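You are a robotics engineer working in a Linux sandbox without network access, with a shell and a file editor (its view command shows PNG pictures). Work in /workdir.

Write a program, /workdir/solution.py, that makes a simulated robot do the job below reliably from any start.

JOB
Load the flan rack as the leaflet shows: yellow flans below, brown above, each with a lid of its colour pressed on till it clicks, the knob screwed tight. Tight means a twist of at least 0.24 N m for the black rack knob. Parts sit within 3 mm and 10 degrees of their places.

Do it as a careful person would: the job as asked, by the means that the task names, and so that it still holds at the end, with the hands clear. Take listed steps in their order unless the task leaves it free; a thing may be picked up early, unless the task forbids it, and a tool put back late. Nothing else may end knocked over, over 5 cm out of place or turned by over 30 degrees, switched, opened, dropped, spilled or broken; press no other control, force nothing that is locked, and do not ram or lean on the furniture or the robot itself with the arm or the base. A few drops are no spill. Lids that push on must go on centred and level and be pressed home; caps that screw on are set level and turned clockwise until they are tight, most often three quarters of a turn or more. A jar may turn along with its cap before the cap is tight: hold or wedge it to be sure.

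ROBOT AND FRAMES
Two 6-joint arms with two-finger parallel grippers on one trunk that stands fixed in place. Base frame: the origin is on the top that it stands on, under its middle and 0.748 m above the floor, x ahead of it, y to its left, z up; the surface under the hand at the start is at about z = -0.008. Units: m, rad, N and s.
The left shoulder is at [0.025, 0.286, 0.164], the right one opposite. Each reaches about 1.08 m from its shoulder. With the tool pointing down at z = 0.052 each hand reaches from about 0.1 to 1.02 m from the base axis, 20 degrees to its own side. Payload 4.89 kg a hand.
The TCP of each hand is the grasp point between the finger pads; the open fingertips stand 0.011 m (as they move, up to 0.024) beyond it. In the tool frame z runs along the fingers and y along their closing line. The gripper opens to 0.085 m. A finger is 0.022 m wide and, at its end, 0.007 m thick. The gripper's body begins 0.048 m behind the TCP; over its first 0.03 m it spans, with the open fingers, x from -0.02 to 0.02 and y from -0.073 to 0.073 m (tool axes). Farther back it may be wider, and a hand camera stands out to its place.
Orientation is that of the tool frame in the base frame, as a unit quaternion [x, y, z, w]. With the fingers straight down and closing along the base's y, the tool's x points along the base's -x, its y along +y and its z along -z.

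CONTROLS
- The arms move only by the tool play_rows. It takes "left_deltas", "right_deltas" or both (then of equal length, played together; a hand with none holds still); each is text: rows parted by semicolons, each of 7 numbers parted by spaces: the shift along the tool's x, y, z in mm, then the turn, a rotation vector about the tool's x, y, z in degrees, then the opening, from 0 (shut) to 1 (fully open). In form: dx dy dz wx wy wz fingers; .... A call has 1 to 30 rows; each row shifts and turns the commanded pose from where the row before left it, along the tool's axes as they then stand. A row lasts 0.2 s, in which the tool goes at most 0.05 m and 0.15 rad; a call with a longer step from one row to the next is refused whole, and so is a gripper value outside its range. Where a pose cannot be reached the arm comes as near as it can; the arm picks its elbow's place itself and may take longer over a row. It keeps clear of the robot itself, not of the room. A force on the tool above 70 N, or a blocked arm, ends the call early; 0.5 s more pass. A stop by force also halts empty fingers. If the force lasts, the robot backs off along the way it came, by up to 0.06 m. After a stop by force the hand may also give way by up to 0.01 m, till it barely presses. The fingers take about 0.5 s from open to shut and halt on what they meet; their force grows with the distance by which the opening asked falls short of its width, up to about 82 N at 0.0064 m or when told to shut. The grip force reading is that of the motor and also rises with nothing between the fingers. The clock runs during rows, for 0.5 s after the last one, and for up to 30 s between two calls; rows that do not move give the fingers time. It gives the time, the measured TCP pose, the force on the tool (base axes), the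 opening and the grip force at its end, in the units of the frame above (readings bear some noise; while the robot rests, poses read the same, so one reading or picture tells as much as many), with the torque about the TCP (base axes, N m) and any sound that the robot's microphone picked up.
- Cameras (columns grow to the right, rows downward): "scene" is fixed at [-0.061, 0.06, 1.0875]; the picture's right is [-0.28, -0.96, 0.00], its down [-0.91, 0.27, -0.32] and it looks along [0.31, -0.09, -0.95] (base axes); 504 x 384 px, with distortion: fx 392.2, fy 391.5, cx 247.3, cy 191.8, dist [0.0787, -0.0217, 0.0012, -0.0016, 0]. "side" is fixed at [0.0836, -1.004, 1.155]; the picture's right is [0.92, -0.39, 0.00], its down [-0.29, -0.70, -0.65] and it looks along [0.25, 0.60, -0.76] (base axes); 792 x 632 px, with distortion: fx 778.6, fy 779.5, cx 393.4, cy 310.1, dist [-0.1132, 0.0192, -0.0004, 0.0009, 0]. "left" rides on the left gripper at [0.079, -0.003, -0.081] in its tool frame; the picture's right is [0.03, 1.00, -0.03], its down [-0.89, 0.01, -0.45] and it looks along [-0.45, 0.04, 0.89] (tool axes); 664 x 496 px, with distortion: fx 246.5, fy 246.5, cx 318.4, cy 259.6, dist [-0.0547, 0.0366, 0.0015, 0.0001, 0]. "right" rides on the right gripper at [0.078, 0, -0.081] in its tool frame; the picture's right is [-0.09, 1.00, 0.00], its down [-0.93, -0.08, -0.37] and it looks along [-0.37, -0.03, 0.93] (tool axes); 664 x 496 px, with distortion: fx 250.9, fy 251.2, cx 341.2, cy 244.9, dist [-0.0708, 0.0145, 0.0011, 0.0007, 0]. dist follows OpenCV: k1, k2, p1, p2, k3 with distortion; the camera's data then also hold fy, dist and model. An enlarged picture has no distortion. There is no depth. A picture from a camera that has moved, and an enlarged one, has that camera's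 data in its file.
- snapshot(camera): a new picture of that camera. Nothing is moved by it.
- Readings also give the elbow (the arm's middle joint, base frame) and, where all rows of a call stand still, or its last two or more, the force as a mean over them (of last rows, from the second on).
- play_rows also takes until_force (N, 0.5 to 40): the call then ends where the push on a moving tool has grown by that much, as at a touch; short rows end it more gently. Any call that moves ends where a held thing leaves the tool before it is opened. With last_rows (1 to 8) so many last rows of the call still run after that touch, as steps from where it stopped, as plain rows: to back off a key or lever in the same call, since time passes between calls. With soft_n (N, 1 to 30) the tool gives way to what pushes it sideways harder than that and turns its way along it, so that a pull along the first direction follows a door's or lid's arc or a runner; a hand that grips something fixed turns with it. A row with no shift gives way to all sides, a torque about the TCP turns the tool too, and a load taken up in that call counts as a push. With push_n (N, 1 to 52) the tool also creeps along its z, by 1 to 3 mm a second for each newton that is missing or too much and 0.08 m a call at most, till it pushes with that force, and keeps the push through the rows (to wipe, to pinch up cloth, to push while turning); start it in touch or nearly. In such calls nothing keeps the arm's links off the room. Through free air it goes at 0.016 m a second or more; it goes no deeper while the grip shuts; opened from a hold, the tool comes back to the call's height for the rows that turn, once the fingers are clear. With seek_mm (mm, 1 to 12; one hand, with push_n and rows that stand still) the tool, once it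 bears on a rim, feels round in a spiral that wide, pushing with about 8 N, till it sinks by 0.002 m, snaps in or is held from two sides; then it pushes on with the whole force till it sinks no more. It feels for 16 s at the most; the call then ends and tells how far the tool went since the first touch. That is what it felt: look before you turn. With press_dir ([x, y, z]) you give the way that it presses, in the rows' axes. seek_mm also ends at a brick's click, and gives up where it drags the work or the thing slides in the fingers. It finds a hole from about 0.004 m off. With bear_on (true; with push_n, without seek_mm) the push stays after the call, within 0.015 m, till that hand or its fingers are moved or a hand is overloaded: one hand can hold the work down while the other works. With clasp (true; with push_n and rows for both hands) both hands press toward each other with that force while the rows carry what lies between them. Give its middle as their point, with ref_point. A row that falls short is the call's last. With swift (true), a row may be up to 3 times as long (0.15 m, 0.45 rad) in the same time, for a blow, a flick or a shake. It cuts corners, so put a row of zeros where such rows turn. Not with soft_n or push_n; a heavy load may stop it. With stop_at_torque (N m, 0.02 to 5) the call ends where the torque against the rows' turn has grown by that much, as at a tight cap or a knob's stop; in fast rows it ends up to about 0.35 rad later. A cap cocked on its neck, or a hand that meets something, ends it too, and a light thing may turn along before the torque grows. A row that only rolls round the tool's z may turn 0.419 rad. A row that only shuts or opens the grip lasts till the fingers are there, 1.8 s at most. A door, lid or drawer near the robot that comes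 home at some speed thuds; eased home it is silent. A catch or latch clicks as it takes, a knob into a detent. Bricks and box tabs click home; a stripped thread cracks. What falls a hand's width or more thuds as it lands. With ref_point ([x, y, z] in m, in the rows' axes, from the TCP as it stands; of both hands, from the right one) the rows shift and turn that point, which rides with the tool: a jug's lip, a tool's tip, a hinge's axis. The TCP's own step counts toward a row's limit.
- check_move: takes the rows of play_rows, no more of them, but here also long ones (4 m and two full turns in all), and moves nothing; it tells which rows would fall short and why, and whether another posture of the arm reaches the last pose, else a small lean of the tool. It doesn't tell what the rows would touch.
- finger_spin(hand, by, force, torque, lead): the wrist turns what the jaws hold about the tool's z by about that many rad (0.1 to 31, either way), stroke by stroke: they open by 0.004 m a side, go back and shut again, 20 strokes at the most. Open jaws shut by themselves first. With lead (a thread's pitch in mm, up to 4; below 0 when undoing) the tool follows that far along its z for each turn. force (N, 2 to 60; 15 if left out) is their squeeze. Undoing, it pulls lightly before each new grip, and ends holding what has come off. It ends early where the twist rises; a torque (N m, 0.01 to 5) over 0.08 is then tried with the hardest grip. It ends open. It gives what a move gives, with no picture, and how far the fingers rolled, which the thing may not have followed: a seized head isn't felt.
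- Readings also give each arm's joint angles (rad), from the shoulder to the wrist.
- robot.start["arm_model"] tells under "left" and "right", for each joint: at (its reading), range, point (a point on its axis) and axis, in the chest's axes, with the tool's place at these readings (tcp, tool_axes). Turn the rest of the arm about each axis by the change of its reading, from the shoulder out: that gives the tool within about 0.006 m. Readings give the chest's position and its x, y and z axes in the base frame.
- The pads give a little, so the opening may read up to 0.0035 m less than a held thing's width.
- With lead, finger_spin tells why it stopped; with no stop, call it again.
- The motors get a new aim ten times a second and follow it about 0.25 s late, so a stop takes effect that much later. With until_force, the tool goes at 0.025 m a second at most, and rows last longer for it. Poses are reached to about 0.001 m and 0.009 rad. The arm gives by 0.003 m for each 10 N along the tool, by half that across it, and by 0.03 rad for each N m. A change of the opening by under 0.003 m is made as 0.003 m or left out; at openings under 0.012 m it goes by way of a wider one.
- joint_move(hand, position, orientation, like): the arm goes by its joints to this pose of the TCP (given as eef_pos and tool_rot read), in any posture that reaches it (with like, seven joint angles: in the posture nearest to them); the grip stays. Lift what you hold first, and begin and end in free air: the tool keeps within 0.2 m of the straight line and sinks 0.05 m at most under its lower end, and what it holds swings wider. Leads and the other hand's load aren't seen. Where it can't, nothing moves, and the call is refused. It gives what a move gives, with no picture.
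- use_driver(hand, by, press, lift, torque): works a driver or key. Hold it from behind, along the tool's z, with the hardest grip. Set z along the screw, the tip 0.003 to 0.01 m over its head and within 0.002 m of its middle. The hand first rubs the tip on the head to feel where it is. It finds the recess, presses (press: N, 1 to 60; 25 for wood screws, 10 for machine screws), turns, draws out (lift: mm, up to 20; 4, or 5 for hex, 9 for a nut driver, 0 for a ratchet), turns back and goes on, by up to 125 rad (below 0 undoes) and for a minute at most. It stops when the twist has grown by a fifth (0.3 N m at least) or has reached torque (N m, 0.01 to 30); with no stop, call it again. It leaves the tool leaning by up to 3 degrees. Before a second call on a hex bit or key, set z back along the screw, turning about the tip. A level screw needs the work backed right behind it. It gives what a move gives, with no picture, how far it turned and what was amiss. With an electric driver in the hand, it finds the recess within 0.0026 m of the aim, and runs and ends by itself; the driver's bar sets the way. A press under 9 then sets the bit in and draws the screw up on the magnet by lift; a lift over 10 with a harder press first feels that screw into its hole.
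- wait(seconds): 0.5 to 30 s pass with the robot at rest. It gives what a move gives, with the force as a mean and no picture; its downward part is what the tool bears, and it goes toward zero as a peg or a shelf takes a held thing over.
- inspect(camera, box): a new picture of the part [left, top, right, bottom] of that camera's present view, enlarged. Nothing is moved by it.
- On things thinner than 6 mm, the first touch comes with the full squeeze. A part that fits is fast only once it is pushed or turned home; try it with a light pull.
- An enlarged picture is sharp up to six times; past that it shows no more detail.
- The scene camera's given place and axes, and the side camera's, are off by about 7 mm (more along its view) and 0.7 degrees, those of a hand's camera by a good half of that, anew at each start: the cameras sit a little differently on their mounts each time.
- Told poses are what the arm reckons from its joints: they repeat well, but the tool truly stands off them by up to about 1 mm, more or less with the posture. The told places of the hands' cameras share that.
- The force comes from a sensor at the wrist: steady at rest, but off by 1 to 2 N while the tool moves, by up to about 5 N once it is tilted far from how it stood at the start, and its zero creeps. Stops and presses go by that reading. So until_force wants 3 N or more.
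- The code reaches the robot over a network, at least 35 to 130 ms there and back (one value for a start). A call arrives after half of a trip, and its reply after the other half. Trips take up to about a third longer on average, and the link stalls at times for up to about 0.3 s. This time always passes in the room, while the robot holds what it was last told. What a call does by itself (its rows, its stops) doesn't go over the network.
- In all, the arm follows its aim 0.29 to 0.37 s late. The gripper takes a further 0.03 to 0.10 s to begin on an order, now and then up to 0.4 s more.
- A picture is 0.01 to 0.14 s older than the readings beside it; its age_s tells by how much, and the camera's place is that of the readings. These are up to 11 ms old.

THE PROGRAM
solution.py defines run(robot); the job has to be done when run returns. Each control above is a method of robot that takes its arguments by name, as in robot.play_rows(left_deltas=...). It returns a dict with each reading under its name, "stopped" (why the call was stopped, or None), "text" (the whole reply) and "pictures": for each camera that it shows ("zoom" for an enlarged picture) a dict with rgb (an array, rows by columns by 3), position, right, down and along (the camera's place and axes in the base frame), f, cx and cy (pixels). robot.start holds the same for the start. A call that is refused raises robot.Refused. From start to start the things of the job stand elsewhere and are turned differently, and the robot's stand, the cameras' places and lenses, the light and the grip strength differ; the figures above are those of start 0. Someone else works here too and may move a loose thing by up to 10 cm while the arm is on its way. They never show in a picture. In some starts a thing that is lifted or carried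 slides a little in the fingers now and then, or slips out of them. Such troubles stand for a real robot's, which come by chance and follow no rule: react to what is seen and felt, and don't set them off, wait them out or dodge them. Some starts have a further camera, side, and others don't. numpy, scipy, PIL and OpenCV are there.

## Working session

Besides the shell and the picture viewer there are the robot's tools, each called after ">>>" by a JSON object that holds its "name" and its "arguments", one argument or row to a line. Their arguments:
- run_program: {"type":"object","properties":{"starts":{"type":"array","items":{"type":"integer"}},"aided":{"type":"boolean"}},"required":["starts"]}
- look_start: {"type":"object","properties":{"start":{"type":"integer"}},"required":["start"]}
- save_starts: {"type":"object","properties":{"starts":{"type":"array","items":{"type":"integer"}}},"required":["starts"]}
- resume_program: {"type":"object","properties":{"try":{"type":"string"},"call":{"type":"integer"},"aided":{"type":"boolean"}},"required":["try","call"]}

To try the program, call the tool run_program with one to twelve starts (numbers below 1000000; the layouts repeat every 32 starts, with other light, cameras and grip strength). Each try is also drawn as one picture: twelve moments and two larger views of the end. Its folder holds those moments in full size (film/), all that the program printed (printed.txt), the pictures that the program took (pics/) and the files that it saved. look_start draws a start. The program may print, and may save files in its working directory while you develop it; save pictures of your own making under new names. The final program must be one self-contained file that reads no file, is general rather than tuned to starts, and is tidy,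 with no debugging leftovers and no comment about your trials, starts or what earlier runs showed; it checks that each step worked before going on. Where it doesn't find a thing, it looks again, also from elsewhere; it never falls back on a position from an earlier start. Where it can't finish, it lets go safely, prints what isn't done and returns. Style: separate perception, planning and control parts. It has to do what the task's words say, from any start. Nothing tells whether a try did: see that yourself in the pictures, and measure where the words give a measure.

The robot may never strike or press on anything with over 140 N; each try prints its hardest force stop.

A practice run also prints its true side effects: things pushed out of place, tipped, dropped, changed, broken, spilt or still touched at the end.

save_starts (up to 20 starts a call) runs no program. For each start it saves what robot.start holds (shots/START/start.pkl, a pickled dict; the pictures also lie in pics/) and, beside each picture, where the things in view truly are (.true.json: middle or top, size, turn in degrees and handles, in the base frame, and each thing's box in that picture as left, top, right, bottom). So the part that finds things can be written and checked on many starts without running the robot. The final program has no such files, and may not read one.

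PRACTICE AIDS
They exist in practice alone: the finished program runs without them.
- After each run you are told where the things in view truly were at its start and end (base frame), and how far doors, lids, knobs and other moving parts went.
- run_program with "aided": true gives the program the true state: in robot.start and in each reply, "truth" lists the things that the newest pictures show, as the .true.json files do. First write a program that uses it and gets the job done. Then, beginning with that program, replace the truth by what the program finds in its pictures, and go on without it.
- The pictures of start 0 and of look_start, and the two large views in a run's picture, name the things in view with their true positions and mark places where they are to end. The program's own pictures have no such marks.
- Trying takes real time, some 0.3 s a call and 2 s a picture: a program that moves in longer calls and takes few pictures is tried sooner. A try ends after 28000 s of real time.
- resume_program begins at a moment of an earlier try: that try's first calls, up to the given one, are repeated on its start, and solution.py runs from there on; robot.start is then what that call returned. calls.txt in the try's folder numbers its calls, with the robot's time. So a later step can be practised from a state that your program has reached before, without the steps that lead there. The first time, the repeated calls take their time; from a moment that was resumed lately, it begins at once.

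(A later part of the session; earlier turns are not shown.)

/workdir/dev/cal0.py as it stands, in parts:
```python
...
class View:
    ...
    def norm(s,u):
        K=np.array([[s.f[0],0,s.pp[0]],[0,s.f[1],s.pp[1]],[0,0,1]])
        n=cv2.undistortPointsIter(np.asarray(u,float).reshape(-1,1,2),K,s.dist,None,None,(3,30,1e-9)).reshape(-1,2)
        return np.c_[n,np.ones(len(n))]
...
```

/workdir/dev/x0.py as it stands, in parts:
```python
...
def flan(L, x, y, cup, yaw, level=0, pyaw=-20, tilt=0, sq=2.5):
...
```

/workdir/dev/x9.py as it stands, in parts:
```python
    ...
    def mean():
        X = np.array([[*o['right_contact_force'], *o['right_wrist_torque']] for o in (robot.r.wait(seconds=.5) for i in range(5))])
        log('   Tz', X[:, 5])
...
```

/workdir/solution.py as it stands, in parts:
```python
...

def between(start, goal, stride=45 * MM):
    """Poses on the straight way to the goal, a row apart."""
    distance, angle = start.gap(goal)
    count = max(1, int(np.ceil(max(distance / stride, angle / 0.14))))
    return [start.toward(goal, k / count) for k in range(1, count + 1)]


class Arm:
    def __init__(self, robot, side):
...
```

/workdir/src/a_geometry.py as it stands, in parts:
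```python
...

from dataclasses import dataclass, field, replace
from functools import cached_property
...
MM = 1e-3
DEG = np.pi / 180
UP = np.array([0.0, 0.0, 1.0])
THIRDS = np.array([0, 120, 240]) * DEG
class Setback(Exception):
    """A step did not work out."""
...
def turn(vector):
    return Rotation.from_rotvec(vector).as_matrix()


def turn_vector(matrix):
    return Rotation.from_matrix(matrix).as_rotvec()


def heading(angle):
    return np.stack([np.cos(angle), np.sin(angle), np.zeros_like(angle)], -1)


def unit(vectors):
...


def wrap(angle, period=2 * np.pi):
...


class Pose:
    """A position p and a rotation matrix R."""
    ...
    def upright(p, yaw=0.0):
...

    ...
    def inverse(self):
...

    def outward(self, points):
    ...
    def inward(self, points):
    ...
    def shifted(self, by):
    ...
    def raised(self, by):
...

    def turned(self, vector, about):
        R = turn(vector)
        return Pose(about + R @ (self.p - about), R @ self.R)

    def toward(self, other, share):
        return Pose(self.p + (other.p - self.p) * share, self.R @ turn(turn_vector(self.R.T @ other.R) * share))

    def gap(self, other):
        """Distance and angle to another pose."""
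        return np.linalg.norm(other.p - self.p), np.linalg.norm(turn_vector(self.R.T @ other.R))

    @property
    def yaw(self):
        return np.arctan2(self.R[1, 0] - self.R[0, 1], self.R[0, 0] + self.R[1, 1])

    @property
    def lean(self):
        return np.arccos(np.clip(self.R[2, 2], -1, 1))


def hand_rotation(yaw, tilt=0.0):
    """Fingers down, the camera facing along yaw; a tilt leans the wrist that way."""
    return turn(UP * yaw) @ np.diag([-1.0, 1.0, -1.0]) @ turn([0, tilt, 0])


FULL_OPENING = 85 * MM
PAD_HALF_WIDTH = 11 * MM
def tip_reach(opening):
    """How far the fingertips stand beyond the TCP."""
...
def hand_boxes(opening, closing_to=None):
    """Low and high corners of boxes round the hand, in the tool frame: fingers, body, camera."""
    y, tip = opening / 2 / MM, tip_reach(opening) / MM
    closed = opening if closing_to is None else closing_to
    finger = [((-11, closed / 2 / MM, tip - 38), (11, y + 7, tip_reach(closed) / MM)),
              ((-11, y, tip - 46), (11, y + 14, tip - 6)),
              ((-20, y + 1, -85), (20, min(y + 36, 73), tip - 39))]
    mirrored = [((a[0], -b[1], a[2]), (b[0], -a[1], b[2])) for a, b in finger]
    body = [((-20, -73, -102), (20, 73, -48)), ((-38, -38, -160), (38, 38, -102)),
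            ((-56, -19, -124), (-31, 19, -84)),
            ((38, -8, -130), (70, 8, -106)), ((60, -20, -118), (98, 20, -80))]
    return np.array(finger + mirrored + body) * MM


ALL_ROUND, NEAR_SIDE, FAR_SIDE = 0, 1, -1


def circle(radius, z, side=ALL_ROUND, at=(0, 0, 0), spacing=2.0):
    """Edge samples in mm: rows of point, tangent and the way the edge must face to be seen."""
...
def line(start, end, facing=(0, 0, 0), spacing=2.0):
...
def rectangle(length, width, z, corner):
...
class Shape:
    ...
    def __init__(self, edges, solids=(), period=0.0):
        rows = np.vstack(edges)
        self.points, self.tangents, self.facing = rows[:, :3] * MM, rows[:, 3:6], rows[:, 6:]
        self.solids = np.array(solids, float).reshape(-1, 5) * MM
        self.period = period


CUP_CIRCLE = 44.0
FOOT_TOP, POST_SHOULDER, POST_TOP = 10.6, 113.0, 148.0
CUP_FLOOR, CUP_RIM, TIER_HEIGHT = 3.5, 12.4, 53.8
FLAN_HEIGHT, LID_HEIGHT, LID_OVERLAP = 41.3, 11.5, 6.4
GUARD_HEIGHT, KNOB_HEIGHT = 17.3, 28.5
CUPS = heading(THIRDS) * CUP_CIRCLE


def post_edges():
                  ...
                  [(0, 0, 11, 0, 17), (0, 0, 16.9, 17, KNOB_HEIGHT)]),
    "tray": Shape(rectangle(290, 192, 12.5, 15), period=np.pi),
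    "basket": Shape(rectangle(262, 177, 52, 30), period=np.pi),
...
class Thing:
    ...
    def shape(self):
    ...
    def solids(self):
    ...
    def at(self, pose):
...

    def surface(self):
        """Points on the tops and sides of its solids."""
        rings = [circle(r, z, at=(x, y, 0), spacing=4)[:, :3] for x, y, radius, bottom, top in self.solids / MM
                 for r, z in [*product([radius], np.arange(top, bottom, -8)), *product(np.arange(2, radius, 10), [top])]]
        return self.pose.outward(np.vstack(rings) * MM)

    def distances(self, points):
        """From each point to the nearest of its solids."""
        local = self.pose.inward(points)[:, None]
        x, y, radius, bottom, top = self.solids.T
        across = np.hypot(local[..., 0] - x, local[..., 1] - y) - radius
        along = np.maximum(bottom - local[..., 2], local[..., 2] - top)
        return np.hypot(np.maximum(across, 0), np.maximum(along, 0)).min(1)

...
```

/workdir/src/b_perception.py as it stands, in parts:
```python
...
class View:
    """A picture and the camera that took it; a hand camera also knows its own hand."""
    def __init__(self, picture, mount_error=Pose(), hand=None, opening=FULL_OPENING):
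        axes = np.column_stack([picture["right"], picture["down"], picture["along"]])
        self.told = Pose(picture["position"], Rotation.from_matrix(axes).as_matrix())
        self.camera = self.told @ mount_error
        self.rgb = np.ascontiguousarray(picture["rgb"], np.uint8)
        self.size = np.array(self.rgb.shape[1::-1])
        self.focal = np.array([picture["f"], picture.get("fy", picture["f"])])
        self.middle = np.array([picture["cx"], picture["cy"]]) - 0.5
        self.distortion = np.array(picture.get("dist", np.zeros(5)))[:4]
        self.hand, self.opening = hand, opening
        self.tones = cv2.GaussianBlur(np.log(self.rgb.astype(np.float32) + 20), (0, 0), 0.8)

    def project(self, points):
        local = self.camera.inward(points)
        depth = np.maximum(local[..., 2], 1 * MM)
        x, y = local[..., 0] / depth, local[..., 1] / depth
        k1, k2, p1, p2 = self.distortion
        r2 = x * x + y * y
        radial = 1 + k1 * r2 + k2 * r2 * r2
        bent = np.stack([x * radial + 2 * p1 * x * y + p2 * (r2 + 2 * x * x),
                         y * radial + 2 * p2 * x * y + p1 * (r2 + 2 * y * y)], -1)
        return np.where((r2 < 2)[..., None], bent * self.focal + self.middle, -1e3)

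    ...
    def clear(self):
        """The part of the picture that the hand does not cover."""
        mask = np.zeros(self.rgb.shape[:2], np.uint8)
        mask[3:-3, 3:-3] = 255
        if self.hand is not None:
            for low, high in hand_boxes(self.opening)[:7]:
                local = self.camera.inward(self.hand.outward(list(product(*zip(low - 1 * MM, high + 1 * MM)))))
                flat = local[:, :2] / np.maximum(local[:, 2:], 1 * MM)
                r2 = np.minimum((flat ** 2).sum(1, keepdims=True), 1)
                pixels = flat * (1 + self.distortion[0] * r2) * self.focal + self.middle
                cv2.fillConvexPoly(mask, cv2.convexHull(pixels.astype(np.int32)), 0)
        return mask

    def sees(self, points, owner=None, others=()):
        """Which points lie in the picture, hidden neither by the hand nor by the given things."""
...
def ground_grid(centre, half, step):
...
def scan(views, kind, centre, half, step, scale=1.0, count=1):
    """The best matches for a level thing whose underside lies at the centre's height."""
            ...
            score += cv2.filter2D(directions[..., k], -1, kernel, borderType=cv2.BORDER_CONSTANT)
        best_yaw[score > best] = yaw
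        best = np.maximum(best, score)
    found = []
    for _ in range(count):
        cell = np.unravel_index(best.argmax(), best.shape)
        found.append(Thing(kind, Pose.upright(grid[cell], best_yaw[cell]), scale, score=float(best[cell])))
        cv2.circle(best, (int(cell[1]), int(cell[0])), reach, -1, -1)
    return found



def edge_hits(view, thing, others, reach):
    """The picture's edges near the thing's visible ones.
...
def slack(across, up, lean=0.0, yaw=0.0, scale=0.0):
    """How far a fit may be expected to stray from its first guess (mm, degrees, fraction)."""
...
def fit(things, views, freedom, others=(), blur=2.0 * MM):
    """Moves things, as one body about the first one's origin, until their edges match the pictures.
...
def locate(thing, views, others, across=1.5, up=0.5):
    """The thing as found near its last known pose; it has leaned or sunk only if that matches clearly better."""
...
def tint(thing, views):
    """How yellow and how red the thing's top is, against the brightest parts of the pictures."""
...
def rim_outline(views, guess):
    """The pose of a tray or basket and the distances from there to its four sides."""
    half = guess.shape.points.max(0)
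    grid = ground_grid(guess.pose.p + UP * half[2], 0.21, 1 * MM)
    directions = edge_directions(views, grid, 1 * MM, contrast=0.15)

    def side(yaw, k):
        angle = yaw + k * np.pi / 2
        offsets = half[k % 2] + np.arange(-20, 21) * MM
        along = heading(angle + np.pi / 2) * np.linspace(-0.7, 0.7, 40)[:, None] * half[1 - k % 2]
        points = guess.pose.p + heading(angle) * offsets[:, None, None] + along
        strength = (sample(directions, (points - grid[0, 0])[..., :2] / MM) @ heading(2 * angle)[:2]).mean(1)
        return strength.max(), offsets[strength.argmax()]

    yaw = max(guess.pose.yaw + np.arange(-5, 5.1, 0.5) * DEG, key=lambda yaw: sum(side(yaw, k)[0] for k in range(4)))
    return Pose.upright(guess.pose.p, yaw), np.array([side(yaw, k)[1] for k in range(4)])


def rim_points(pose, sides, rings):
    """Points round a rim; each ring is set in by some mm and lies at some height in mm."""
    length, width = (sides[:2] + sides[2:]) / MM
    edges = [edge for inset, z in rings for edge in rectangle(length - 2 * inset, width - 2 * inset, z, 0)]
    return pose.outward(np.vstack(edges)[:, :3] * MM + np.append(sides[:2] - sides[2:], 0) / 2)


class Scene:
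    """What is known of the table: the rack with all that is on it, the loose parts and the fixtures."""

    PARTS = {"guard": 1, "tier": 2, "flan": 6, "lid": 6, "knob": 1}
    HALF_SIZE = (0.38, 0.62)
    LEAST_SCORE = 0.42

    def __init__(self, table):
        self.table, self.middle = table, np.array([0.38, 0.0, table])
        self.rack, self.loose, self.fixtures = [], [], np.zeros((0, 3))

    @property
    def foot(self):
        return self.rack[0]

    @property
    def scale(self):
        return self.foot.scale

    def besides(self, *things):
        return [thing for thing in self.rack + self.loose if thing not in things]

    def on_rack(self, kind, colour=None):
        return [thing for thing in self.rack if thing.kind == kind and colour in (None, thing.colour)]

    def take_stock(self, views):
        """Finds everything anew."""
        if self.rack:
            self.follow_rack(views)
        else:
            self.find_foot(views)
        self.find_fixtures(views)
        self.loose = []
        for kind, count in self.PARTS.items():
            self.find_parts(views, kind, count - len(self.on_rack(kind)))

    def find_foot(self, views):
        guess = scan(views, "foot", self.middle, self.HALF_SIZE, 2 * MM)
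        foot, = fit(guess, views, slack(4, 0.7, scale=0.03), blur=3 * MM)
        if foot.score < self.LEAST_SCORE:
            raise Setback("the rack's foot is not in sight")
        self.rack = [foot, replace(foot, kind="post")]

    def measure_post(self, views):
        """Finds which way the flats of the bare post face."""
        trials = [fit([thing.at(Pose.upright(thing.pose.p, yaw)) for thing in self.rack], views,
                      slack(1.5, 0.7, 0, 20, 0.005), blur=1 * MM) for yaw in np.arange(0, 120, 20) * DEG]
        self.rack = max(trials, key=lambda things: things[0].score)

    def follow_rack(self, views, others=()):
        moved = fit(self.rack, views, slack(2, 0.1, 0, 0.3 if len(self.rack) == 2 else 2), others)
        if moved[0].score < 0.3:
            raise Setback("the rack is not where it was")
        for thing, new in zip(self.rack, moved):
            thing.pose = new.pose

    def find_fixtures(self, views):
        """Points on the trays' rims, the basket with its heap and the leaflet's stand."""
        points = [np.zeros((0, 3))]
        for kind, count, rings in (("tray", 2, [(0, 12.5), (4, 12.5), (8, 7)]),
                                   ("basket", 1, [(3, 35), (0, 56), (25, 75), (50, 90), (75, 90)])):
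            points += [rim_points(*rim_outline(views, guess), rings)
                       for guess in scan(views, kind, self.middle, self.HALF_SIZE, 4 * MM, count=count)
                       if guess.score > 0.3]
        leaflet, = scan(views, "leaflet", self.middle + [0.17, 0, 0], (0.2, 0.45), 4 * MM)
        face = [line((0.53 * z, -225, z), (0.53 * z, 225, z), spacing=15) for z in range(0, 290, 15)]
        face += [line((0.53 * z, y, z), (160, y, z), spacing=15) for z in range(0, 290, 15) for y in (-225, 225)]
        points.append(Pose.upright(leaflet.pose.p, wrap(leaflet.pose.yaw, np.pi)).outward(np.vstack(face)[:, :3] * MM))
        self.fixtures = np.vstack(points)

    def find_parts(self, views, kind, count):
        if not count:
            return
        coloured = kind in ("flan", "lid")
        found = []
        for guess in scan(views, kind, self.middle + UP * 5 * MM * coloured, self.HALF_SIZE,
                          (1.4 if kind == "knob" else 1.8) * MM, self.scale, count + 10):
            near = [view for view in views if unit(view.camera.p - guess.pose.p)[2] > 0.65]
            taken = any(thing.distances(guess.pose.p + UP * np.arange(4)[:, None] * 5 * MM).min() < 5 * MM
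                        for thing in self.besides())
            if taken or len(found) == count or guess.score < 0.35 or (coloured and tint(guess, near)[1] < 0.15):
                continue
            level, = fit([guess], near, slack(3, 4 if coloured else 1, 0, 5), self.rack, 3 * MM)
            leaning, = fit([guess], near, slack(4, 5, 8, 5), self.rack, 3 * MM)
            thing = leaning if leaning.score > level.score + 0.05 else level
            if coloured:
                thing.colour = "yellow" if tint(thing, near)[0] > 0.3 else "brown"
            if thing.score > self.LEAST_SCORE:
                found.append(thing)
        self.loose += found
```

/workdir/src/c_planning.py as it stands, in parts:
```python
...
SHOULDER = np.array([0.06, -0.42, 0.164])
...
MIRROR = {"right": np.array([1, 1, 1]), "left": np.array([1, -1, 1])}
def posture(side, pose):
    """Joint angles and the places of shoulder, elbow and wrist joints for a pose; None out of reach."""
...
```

```bash
cd /workdir && python - <<'EOF'
import re
p='src/a_geometry.py'; s=open(p).read()
s=s.replace("from dataclasses import dataclass, field, replace","from dataclasses import dataclass, replace")
s=s.replace("FOOT_TOP, POST_SHOULDER, POST_TOP = 10.6, 113.0, 148.0","FOOT_TOP, TIER_SEAT, POST_SHOULDER, THREAD_START, POST_TOP = 10.6, 11.5, 113.0, 146.0, 148.0")
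s=s.replace("GUARD_HEIGHT, KNOB_HEIGHT = 17.3, 28.5","GUARD_HEIGHT, KNOB_HEIGHT = 17.3, 28.5\nTRAY_FLOOR, TRAY_RIM = 6.0, 12.5")
s=s.replace("rectangle(290, 192, 12.5, 15)","rectangle(290, 192, TRAY_RIM, 15)")
s=s.replace('''    def turned(self, vector, about):''','''    def drawn_back(self, by):
        return self.shifted(-self.R[:, 2] * by)

    def turned(self, vector, about):''')
s=s.replace('''    @property
    def yaw(self):''','''    def near(self, other, distance, angle):
        return bool(np.all(np.less(self.gap(other), (distance, angle))))

    @property
    def yaw(self):''')
s=s.replace('''def hand_rotation(yaw''','''def between(start, goal, stride=45 * MM):
    """Poses on the straight way to the goal, a row apart."""
    distance, angle = start.gap(goal)
    count = max(1, int(np.ceil(max(distance / stride, angle / 0.14))))
    return [start.toward(goal, k / count) for k in range(1, count + 1)]


def hand_rotation(yaw''')
s=s.replace('''    return np.array(finger + mirrored + body) * MM
''','''    return np.array(finger + mirrored + body) * MM


def corners(boxes):
    return np.where(np.array(list(product((False, True), repeat=3))), boxes[:, None, 1], boxes[:, None, 0])
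''')
s=s.replace("((-38, -38, -160), (38, 38, -102))","((-38, -38, -200), (38, 38, -102))")
s=s.replace('''        self.period = period

''','''        self.period = period

    @cached_property
    def surface(self):
        """Points on the tops and sides of the solids."""
        return np.vstack([circle(r, z, at=(x, y, 0), spacing=4)[:, :3] * MM
                          for x, y, radius, bottom, top in self.solids / MM
                          for r, z in [*product([radius], np.arange(top, bottom, -8)),
                                       *product(np.arange(2, radius, 10), [top])]])

''')
i=s.index("    def surface(self):\n        \"\"\"Points on the tops and sides of its"); j=s.index("    def distances")
s=s[:i]+'''    def surface(self):
        return self.pose.outward(self.shape.surface * self.scale)

'''+s[j:]
open(p,'w').write(s)

p='src/b_perception.py'; s=open(p).read()
s=s.replace('''        self.camera = self.told @ mount_error
''','''        self.picture, self.camera = picture, self.told @ mount_error
''')
s=s.replace('''    def project(self, points):''','''    def remounted(self, mount_error):
        return View(self.picture, mount_error, self.hand, self.opening)

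    def project(self, points):''')
s=s.replace('''            for low, high in hand_boxes(self.opening)[:7]:
                local = self.camera.inward(self.hand.outward(list(product(*zip(low - 1 * MM, high + 1 * MM)))))
''','''            for box in corners(hand_boxes(self.opening)[:7] + [[-1 * MM], [1 * MM]]):
                local = self.camera.inward(self.hand.outward(box))
''')
s=s.replace("    return found\n\n\n\ndef edge_hits","    return found\n\n\ndef edge_hits")
i=s.index("class Scene:")
s=s[:i]+'''class Scene:
    """What is known of the table: the rack with all that is on it, the loose parts and the fixtures."""

    PARTS = {"guard": 1, "tier": 2, "flan": 6, "lid": 6, "knob": 1}
    HALF_SIZE = (0.38, 0.62)
    LEAST_SCORE = 0.42

    def __init__(self):
        self.table, self.wall = 0.0, None
        self.rack, self.loose, self.trays, self.fixtures = [], [], [], np.zeros((0, 3))

    @property
    def middle(self):
        return np.array([0.38, 0.0, self.table])

    @property
    def foot(self):
        return self.rack[0]

    @property
    def scale(self):
        return self.foot.scale

    def besides(self, *things):
        return [thing for thing in self.rack + self.loose if thing not in things]

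    def on_rack(self, kind, colour=None):
        return [thing for thing in self.rack if thing.kind == kind and colour in (None, thing.colour)]

    def ground(self, point):
        """The place under a point, on a tray's floor or on the table."""
        on_tray = any(np.all(np.abs(pose.inward(point)[:2]) < half) for pose, half in self.trays)
        return np.array([*point[:2], self.table + on_tray * TRAY_FLOOR * MM])

    def take_stock(self, views):
        """Finds everything anew."""
        if len(self.rack) > 2:
            self.follow_rack(views)
        else:
            self.find_foot(views)
        self.find_fixtures(views)
        self.loose = []
        for kind, count in self.PARTS.items():
            self.find_parts(views, kind, count - len(self.on_rack(kind)))

    def find_foot(self, views):
        guess = scan(views, "foot", self.middle, self.HALF_SIZE, 2 * MM)
        foot, = fit(guess, views, slack(4, 0.7, scale=0.03), blur=3 * MM)
        if foot.score < self.LEAST_SCORE:
            raise Setback("the rack's foot is not in sight")
        self.rack = [foot, replace(foot, kind="post")]

    def measure_post(self, views):
        """Finds which way the flats of the bare post face, and the size of the whole set."""
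        freedom = slack(1.5, 0.5, 0, 20, 0.01)
        trials = [fit([thing.at(Pose.upright(thing.pose.p, yaw)) for thing in self.rack], views, freedom, blur=1 * MM)
                  for yaw in np.arange(0, 120, 20) * DEG]
        self.rack = fit(max(trials, key=lambda things: things[0].score), views, freedom, blur=0.5 * MM)
        for thing in self.loose:
            thing.scale = self.scale

    def follow_rack(self, views, others=()):
        moved = fit(self.rack, views, slack(2, 0.1, 0, 0.3 if len(self.rack) == 2 else 2), others)
        if moved[0].score < 0.3:
            raise Setback("the rack is not where it was")
        for thing, new in zip(self.rack, moved):
            thing.pose = new.pose

    def follow(self, thing, views, others=()):
        found = locate(thing, views, [*self.besides(thing), *others])
        if found.score < self.LEAST_SCORE:
            raise Setback(f"the {thing} is not where it was")
        thing.pose = found.pose

    def check_around(self, point, view):
        """Makes sure that the loose parts in plain sight round a point have stayed in their places."""
        for thing in self.loose:
            others = self.besides(thing)
            if np.linalg.norm(thing.pose.p - point) < 0.2 and view.sees(thing.surface(), None, others).mean() > 0.8:
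                if fit([thing], [view], slack(2, 2, 3, 2), others)[0].score < 0.3:
                    raise Setback(f"the {thing} is not where it was")

    def find_fixtures(self, views):
        """Finds the trays, the basket with its heap, and the leaflet's stand with the wall behind it."""
        basket, = scan(views, "basket", self.middle, self.HALF_SIZE, 4 * MM)
        self.trays = [rim_outline(views, tray) for tray in scan(views, "tray", self.middle, self.HALF_SIZE, 4 * MM, count=3)
                      if tray.score > 0.3 and tray.pose.gap(basket.pose)[0] > 0.12][:2]
        points = [rim_points(*tray, [(0, TRAY_RIM), (4, TRAY_RIM), (7, TRAY_FLOOR + 1)]) for tray in self.trays]
        points.append(rim_points(*rim_outline(views, basket), [(3, 35), (0, 56), (25, 75), (50, 90), (75, 90)]))
        leaflet, = scan(views, "leaflet", self.middle + [0.17, 0, 0], (0.2, 0.45), 4 * MM)
        stand = Pose.upright(leaflet.pose.p, wrap(leaflet.pose.yaw, np.pi))
        face = [line((0.53 * z, -225, z), (0.53 * z, 225, z), spacing=15) for z in range(0, 290, 15)]
        face += [line((0.53 * z, y, z), (160, y, z), spacing=15) for z in range(0, 290, 15) for y in (-225, 225)]
        self.fixtures = np.vstack([*points, stand.outward(np.vstack(face)[:, :3] * MM)])
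        self.wall = stand @ Pose([0.16, 0, 0])

    def find_parts(self, views, kind, count):
        if not count:
            return
        coloured = kind in ("flan", "lid")
        found = []
        for guess in scan(views, kind, self.middle + UP * 5 * MM * coloured, self.HALF_SIZE,
                          (1.4 if kind == "knob" else 1.8) * MM, self.scale, count + 10):
            near = [view for view in views if unit(view.camera.p - guess.pose.p)[2] > 0.65]
            taken = any(thing.distances(guess.pose.p + UP * np.arange(4)[:, None] * 5 * MM).min() < 5 * MM
                        for thing in self.besides())
            if taken or len(found) == count or guess.score < 0.35 or (coloured and tint(guess, near)[1] < 0.05):
                continue
            guess = guess.at(Pose(self.ground(guess.pose.p), guess.pose.R))
            thing, = fit([guess], near, slack(3, 4 if kind == "flan" else 0.1, 0, 5), self.rack, 3 * MM)
            leaning, = fit([guess], near, slack(4, 5, 8, 5), self.rack, 3 * MM)
            if leaning.score > thing.score + 0.1:
                thing = leaning
            if coloured:
                thing.colour = "yellow" if tint(thing, near)[0] > 0.22 else "brown"
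            if thing.score > self.LEAST_SCORE:
                found.append(thing)
        self.loose += found
'''
s=s.replace('''    """The pose of a tray or basket and the distances from there to its four sides."""''','''    """The pose of a tray or basket, and half its length and width."""''')
s=s.replace('''    return Pose.upright(guess.pose.p, yaw), np.array([side(yaw, k)[1] for k in range(4)])''','''    ahead, behind = np.reshape([side(yaw, k)[1] for k in range(4)], (2, 2))
    return Pose.upright(guess.pose.p, yaw) @ Pose([*(ahead - behind) / 2, 0]), (ahead + behind) / 2''')
s=s.replace('''def rim_points(pose, sides, rings):''','''def rim_points(pose, half, rings):''')
s=s.replace('''    length, width = (sides[:2] + sides[2:]) / MM
    edges = [edge for inset, z in rings for edge in rectangle(length - 2 * inset, width - 2 * inset, z, 0)]
    return pose.outward(np.vstack(edges)[:, :3] * MM + np.append(sides[:2] - sides[2:], 0) / 2)''','''    edges = [edge for inset, z in rings for edge in rectangle(*2 * (half / MM - inset), z, 0)]
    return pose.outward(np.vstack(edges)[:, :3] * MM)''')
open(p,'w').write(s)
EOF
cat >> src/c_planning.py <<'EOF'


JOINT_LIMITS = np.array([[-2.0, -1.6, 0.35, -1.05, 0.5, -2.9], [2.0, 1.9, 2.73, 4.65, 2.64, 2.9]])
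OPEN_HAND = corners(hand_boxes(FULL_OPENING)).reshape(-1, 3)


def segment_distances(points, start, end):
    share = np.clip((points - start) @ (end - start) / np.sum((end - start) ** 2), 0, 1)
    return np.linalg.norm(points - start - share[:, None] * (end - start), axis=1)


def in_reach(side, pose):
    """Whether the arm gets there with its hand clear of its own upper arm and base."""
    found = posture(side, pose)
    if found is None or np.any(found[0] < JOINT_LIMITS[0]) or np.any(found[0] > JOINT_LIMITS[1]):
        return False
    hand, elbow = pose.outward(OPEN_HAND) * MIRROR[side], found[1][0] * MIRROR[side]
    offset = 0.138 * heading(found[0][0] + np.pi / 2)
    return (segment_distances(hand, SHOULDER + offset, elbow + offset).min() > 0.097
            and segment_distances(hand, SHOULDER * [1, 1, 0], SHOULDER).min() > 0.105)


def robot_points(side):
    """Points on the camera stand, the plates under the arms and the other arm's upper arm."""
    rings = [circle(70, z, spacing=15) for z in range(0, 700, 25)]
    rings += [circle(75, z, at=(110, 295, 0), spacing=15) for z in range(90, 700, 25)]
    plates = [line(a * mirror, b * mirror, spacing=4) for mirror in MIRROR.values() for inset in (0, 5, 10, 20)
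              for a, b in product([(160 - inset, -320 - inset, 3)], [(-40, -320 - inset, 3), (160 - inset, -520, 3)])]
    return np.vstack(rings + plates)[:, :3] * MM * MIRROR[side]


class Room:
    """The space in which one arm moves."""

    MARGINS = np.array([1.5, 2.5, 4, 1.5, 2.5, 4, 6, 6, 6, 6, 6]) * MM
    JOINT_RADIUS = 0.07
    AMPLE = 0.02

    def __init__(self, scene, side, *ignored):
        self.side, self.table, self.wall = side, scene.table, scene.wall
        self.points = np.vstack([robot_points(side), scene.fixtures, *(t.surface() for t in scene.besides(*ignored))])
        self.tall = self.points[self.points[:, 2] > 0.07]

    def clearance(self, hand, boxes):
        """How much room the hand has beyond its margins; minus infinity where the arm cannot be."""
        if not in_reach(self.side, hand):
            return -np.inf
        joints, outline = posture(self.side, hand)[1][1:], hand.outward(corners(boxes))
        if (outline[..., 2].min() < self.table + 0.5 * MM
                or np.linalg.norm(self.tall - joints[:, None], axis=2).min() < self.JOINT_RADIUS):
            return -np.inf
        if self.wall and max(self.wall.inward(outline)[..., 0].max(),
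                             self.wall.inward(joints)[:, 0].max() + self.JOINT_RADIUS) > 0:
            return -np.inf
        local = hand.inward(self.points)
        local = local[np.all((local > boxes[:, 0].min(0) - 0.03) & (local < boxes[:, 1].max(0) + 0.03), 1), None]
        outside = np.maximum(boxes[:, 0] - local, local - boxes[:, 1])
        distances = np.linalg.norm(np.maximum(outside, 0), axis=2) + np.minimum(outside.max(2), 0)
        return (distances - self.MARGINS).min(initial=self.AMPLE)

    def space_round(self, thing):
        near = np.linalg.norm(self.points - thing.pose.p, axis=1) < 0.15
        return thing.distances(self.points[near]).min(initial=0.05)

    def swing(self, start, goal, stride):
        """Poses on an arc round the arm's base, turning the way that keeps the wrist in its range."""
        base = SHOULDER * MIRROR[self.side]
        ends = [pose.p - base for pose in (start, goal)]
        first, last = (np.array([np.arctan2(y, x), np.hypot(x, y), z]) for x, y, z in ends)
        change = posture(self.side, goal)[0] - posture(self.side, start)[0]
        twist = (change[0] - change[5]) * MIRROR[self.side][1]
        twist += wrap(Pose(R=goal.R @ start.R.T).yaw - twist)
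        untwisted = Pose(R=turn(-UP * twist) @ goal.R)
        length = np.linalg.norm((last - first) * [max(first[1], last[1]), 1, 1])
        count = int(max(length / stride, (abs(twist) + start.gap(untwisted)[1]) / 0.14)) + 1
        shares = np.arange(1, count + 1) / count
        return [Pose(base + heading(bearing) * radius + UP * z, turn(UP * twist * share) @ start.toward(untwisted, share).R)
                for share, (bearing, radius, z) in zip(shares, first + np.outer(shares, last - first))]

    def route(self, start, goal, opening, load=None):
        """The lowest clear way: out of the start, across, and in to the goal. The load's pose is that in the hand."""
        boxes, stride = hand_boxes(opening), (30 if load else 45) * MM

        def room_at(hand):
            beside_load = self.space_round(load.at(hand @ load.pose)) - 3 * MM if load else self.AMPLE
            return min(self.clearance(hand, boxes), beside_load)

        def way_out(pose, height):
            rise = max(height - pose.p[2], 0)
            above, behind = pose.raised(rise), pose.drawn_back(-rise / pose.R[2, 2])
            if all(in_reach(self.side, hand) for hand in between(pose, above)):
                return above
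            return behind if all(room_at(hand) > 0 for hand in between(pose, behind, 15 * MM)) else None

        for height in np.arange(min(start.p[2], goal.p[2], 0.3), 0.4, 0.02):
            first, last = way_out(start, height), way_out(goal, height)
            if first and last and all(room_at(hand) > 12 * MM for hand in [last, first, *self.swing(first, last, 15 * MM)]):
                return [*between(start, first, stride), first, *self.swing(first, last, stride), last,
                        *between(last, goal, stride), goal]
        raise Setback(f"the {self.side} arm finds no clear way")


@dataclass
class Handling:
    """How a kind of part is held and set in; lengths in mm, choices with the best first."""
    width: float        # between the jaws
    squeeze: float      # how far under that width they are told to shut
    heights: tuple      # of the pads' lowest point over the part's underside
    gaps: tuple         # beside it while the jaws are open
    entry: float        # how far over its seat it is lined up; 0 for over the post
    touch: float        # force in N that tells it has met something


HANDLING = {"tier": Handling(23.1, 5.5, (24,), (10,), 0, 10),
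            "flan": Handling(50.0, 3.0, (29, 34), (7, 3.5), 15, 4),
            "lid": Handling(55.0, 4.0, (2.5, 5, 7), (6, 3), 12, 4),
            "guard": Handling(24.9, 3.2, (5.5,), (9,), 0, 6),
            "knob": Handling(33.5, 4.5, (13,), (8,), 0, 4)}
TILTS = np.array([0, 15, 28, 40, 48]) * DEG
YAWS = np.arange(0, 360, 10) * DEG
LOOKING_DISTANCE = 65 * MM


def seats(scene, thing):
    """The poses in which the part may go onto the rack next."""
    foot, size = scene.foot, scene.scale * MM
    tiers, flans, lids = (scene.on_rack(kind) for kind in ("tier", "flan", "lid"))
    stack = foot.pose.p + UP * (TIER_SEAT + len(tiers) * TIER_HEIGHT) * size
    if thing.kind == "tier":
        places, yaws = [stack], foot.pose.yaw + THIRDS
    elif thing.kind == "guard":
        places, yaws = [stack], foot.pose.yaw + np.arange(30, 360, 60) * DEG
    elif thing.kind == "knob":
        places, yaws = [foot.pose.p + UP * THREAD_START * size], YAWS
    else:
        every = (tiers[-1].pose.outward((CUPS + UP * CUP_FLOOR) * size) if thing.kind == "flan"
                 else [flan.top - UP * LID_OVERLAP * size for flan in flans])
        taken = [other.pose.p for other in (flans if thing.kind == "flan" else lids)]
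        places, yaws = [p for p in every if all(np.linalg.norm(p - q) > 0.02 for q in taken)], YAWS
    return [Pose.upright(place, yaw) for place, yaw in product(places, yaws)]


@dataclass
class Approach:
    """Where the hand is to be, where it lines up for that, and where it looks from first."""
    hand: Pose
    entry: Pose
    lookout: Pose
    opening: float
    clearance: float
    cost: float


class Planner:
    """Chooses grasps and ways to set parts down; it shuns hand poses that have failed."""

    def __init__(self, scene):
        self.scene, self.failed = scene, []

    def effort(self, side, hand, now):
        found = posture(side, hand)
        if found is None:
            return np.inf
        return (2 * max(abs(found[0][5]) - 2, 0) + 0.6 * np.sqrt(now.gap(hand)[1])
                + 8 * sum(hand.near(pose, 20 * MM, 25 * DEG) for pose in self.failed))

    def placing(self, room, load, poses, now):
        """The best approach to set the load down in one of the poses, or None."""
        handling = HANDLING[load.kind]
        opening = (handling.width * load.scale + 2 * handling.gaps[0]) * MM
        boxes, best = hand_boxes(opening, handling.width * load.scale * MM), None
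        for seat in poses:
            hand = seat @ load.pose.inverse()
            on_post = np.linalg.norm((seat.p - self.scene.foot.pose.p)[:2]) < 0.02
            entry = hand.raised(self.scene.rack[1].top[2] + 7 * MM - seat.p[2] if on_post else 13 * MM)
            lookout = entry.drawn_back(LOOKING_DISTANCE)
            clearance = room.clearance(hand, boxes)
            if clearance > 0:
                way = between(hand, entry, 20 * MM) + between(entry, lookout, 25 * MM)
                clearance = min(clearance, *(room.clearance(pose, boxes) for pose in way))
            cost = self.effort(room.side, hand, now) + 0.4 * max(12 - clearance / MM, 0) + 10 * now.gap(lookout)[0]
            if clearance > 0 and (best is None or cost < best.cost):
                best = Approach(hand, entry, lookout, opening, clearance, cost)
        return best

    def grasping(self, side, thing, now):
        """The best approach to take the thing, preferably so that it can go straight onto the rack, or None."""
        handling, room = HANDLING[thing.kind], Room(self.scene, side, thing)
        width = handling.width * thing.scale * MM
        choices = []
        for yaw, tilt, (rank, height) in product(YAWS, TILTS, enumerate(handling.heights)):
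            rotation = hand_rotation(yaw, tilt)
            pad = UP * height * MM + heading(yaw) * PAD_HALF_WIDTH * (1 - tilt / (45 * DEG))
            hand = thing.pose @ Pose(pad - rotation @ [-PAD_HALF_WIDTH, 0, tip_reach(width)], rotation)
            cost = self.effort(side, hand, now) + 6 * tilt + 2 * rank ** 2
            hold = (tilt, height, round(wrap(yaw + DEG, thing.shape.period) / DEG) if thing.shape.period else 0)
            choices += [(cost + 1.5 * k, hand, width + 2 * gap * MM, hold) for k, gap in enumerate(handling.gaps)]
        best, detours = None, {}
        for cost, hand, opening, hold in sorted(choices, key=lambda choice: choice[0]):
            if best and cost >= best.cost:
                break
            swept, lookout = hand_boxes(opening, width), hand.drawn_back(LOOKING_DISTANCE)
            swept[:, 0, 2] -= LOOKING_DISTANCE
            clearance = room.clearance(hand, swept)
            cost += max(4 - clearance / MM, 0) + 20 * (clearance < 0)
            if cost < (best.cost if best else np.inf) and in_reach(side, lookout):
                if hold not in detours:
                    load = thing.at(hand.inverse() @ thing.pose)
                    detours[hold] = 0 if self.placing(room, load, seats(self.scene, thing), now) else 15
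                if best is None or cost + detours[hold] < best.cost:
                    best = Approach(hand, lookout, lookout, opening, clearance, cost + detours[hold])
        return best

    def free_spots(self, room, thing):
        """Poses on the bare table or a tray's floor, in easy reach and with the most room round them."""
        grid = ground_grid(np.array([0.36, -0.2, 0]) * MIRROR[room.side], (0.2, 0.26), 0.02).reshape(-1, 3)
        spots = [thing.at(Pose(self.scene.ground(point))) for point in grid
                 if np.linalg.norm((point * MIRROR[room.side] - SHOULDER)[:2]) > 0.29]
        spots = sorted(spots, key=room.space_round)[-4:]
        poses = [Pose.upright(spot.pose.p, yaw) for spot, yaw in product(spots, YAWS[::3])]
        return [pose for pose in poses if room.space_round(thing.at(pose)) > 5 * MM]
EOF
python - <<'EOF'
p='/workdir/src/c_planning.py'; s=open(p).read()
s=s.replace("    entry: float        # how far over its seat it is lined up; 0 for over the post\n","")
s=s.replace("(10,), 0, 10)","(10,), 10)").replace("(7, 3.5), 15, 4)","(7, 3.5), 4)").replace("(6, 3), 12, 4)","(6, 3), 4)").replace("(9,), 0, 6)","(9,), 6)").replace("(8,), 0, 4)","(8,), 4)")
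open(p,'w').write(s)
EOF
cat > src/d_control.py <<'EOF'


# ======================================================================================
# Control: one arm with its gripper and camera
# ======================================================================================

class Arm:
    """The load is the thing in the hand, with its pose in the tool frame."""

    def __init__(self, robot, side):
        self.robot, self.side, self.load, self.sounds = robot, side, None, ""
        self.read(robot.start)
        self.aim, self.opening = self.pose, FULL_OPENING
        self.viewfinder = View(robot.start["pictures"][side])
        self.mount, self.mount_error = self.pose.inverse() @ self.viewfinder.told, Pose()

    def read(self, reply):
        own = {key[len(self.side) + 1:]: value for key, value in reply.items() if key.startswith(self.side)}
        self.pose = Pose(own["eef_pos"], Rotation.from_quat(own["tool_rot"]).as_matrix())
        self.force, self.torque = np.array(own["contact_force"]), np.array(own["wrist_torque"])
        self.width, self.roll = own["gripper_width"], own["joint angles"][-1]
        self.sounds += f"{reply.get('heard', '')} "
        return reply["stopped"]

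    def rows(self, path):
        steps = [a.inverse() @ b for a, b in zip([self.aim, *path], path)]
        rows = [[*step.p / MM, *turn_vector(step.R) / DEG, self.opening / FULL_OPENING] for step in steps]
        return {f"{self.side}_deltas": "; ".join(" ".join(f"{value:.4f}" for value in row) for row in rows)}

    def can_follow(self, path):
        every = len(path) // 30 + 1
        return "fall short" not in self.robot.check_move(**self.rows(path[::-every][::-1]))["text"]

    def follow(self, path, **options):
        """Plays the poses, one a row, as far as the first stop; returns why it stopped, if it did."""
        for first in range(0, len(path), 30):
            part = path[first:first + 30]
            stopped = self.read(self.robot.play_rows(**self.rows(part), **options))
            self.track(part[-1], stopped)
            if self.load and self.width < self.opening + 1 * MM:
                lost, self.load = self.load, None
                raise Setback(f"the {lost} slipped out of the fingers")
            if stopped:
                return stopped
        return None

    def track(self, aim, stopped):
        """Keeps the reckoning of the commanded pose in step with the readings."""
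        if not stopped and np.linalg.norm(self.force) > 6:
            self.aim = aim
        else:
            self.aim = aim.toward(self.pose, 0.3 if aim.near(self.pose, 1.5 * MM, 0.8 * DEG) and not stopped else 1.0)

    def go(self, goal, stride=25 * MM, **options):
        return self.follow([*between(self.aim, goal, stride), goal], **options)

    def set_opening(self, opening):
        self.opening = np.clip(opening, 0, FULL_OPENING)
        self.follow([self.aim])

    def release(self, opening):
        """Lets go; returns the load as it then stands in the room."""
        thing, self.load = self.load.at(self.pose @ self.load.pose), None
        self.set_opening(opening)
        return thing

    def spin(self, **options):
        stopped = self.read(self.robot.finger_spin(hand=self.side, **options))
        self.aim, self.opening = self.pose, min(self.width, FULL_OPENING)
        return stopped

    def look(self, *things):
        """A view from the hand's camera: all that it sees, or enlarged on some things."""
        if things:
            finder = self.viewfinder
            finder.camera = self.pose @ self.mount @ self.mount_error
            pixels = finder.project(np.vstack([thing.surface() for thing in things])).clip(0, finder.size)
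            low, high = pixels.min(0), pixels.max(0)
            half = min(((high - low + 40) / finder.size).max(), 1) * finder.size / 2
            middle = np.clip((low + high) / 2, half, finder.size - half)
            box = np.rint([*middle - half, *middle + half]).astype(int).tolist()
            picture = self.robot.inspect(camera=self.side, box=box)["pictures"]["zoom"]
        else:
            picture = self.robot.snapshot(camera=self.side)["pictures"][self.side]
        return View(picture, self.mount_error, self.pose, self.width)
EOF
grep -h 'seek_mm' runs/012_start0/dev.txt | cut -c1-500; grep -h -B1 -A1 'seek_mm' runs/012_start0/dev.txt | cut -c1-150
```

```text
#205 t346  right=5 push_n=8 seek_mm=4 (236.0 -123.6 119.3 y135.5 t0.3) F [-0.8 -0.7  3.2] T [-0.02  0.02  0.01] w56.6 g32 STOP<row 5 (right hand): it sank and bears again, or is held from two sides; the commanded pose is now the measured one> the right tool went since the first touch: [-0.0027, -0.0001, -0.007] {'the right tool went since the first touch': [-0.0027, -0.0001, -0.007]}
#226 t388  right=5 push_n=20 seek_mm=4 (157.2 -103.3 89.8 y13.6 t0.5) F [-0.4 -0.7  1.1] T [ 0.03 -0.02 -0.02] w55.9 g27 STOP<row 5 (right hand): it sank and bears again, or is held from two sides; the commanded pose is now the measured one> the right tool went since the first touch: [0.0015, -0.0013, -0.0027] {'the right tool went since the first touch': [0.0015, -0.0013, -0.0027]}
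      err [ 0.62 -0.15 13.  ] [ 0.15  0.06 -0.03]
#205 t346  right=5 push_n=8 seek_mm=4 (236.0 -123.6 119.3 y135.5 t0.3) F [-0.8 -0.7  3.2] T [-0.02  0.02  0.01] w56.6 g32 STOP<row 5 (right hand): it 
#206 t348  right=1 (235.7 -123.4 118.5 y135.5 t0.3) F [-0.1 -0.4  0.1] T [0.07 0.   0.  ] w70.3 g0   
--
      err [ 0.1  -0.63 -0.15] [-0.36  0.07  0.17]
#226 t388  right=5 push_n=20 seek_mm=4 (157.2 -103.3 89.8 y13.6 t0.5) F [-0.4 -0.7  1.1] T [ 0.03 -0.02 -0.02] w55.9 g27 STOP<row 5 (right hand): it s
#227 t389  right=1 (157.2 -103.3 89.8 y13.6 t0.5) F [-0.4 -0.2 -0.5] T [ 0.03 -0.03  0.  ] w69.9 g0   
```

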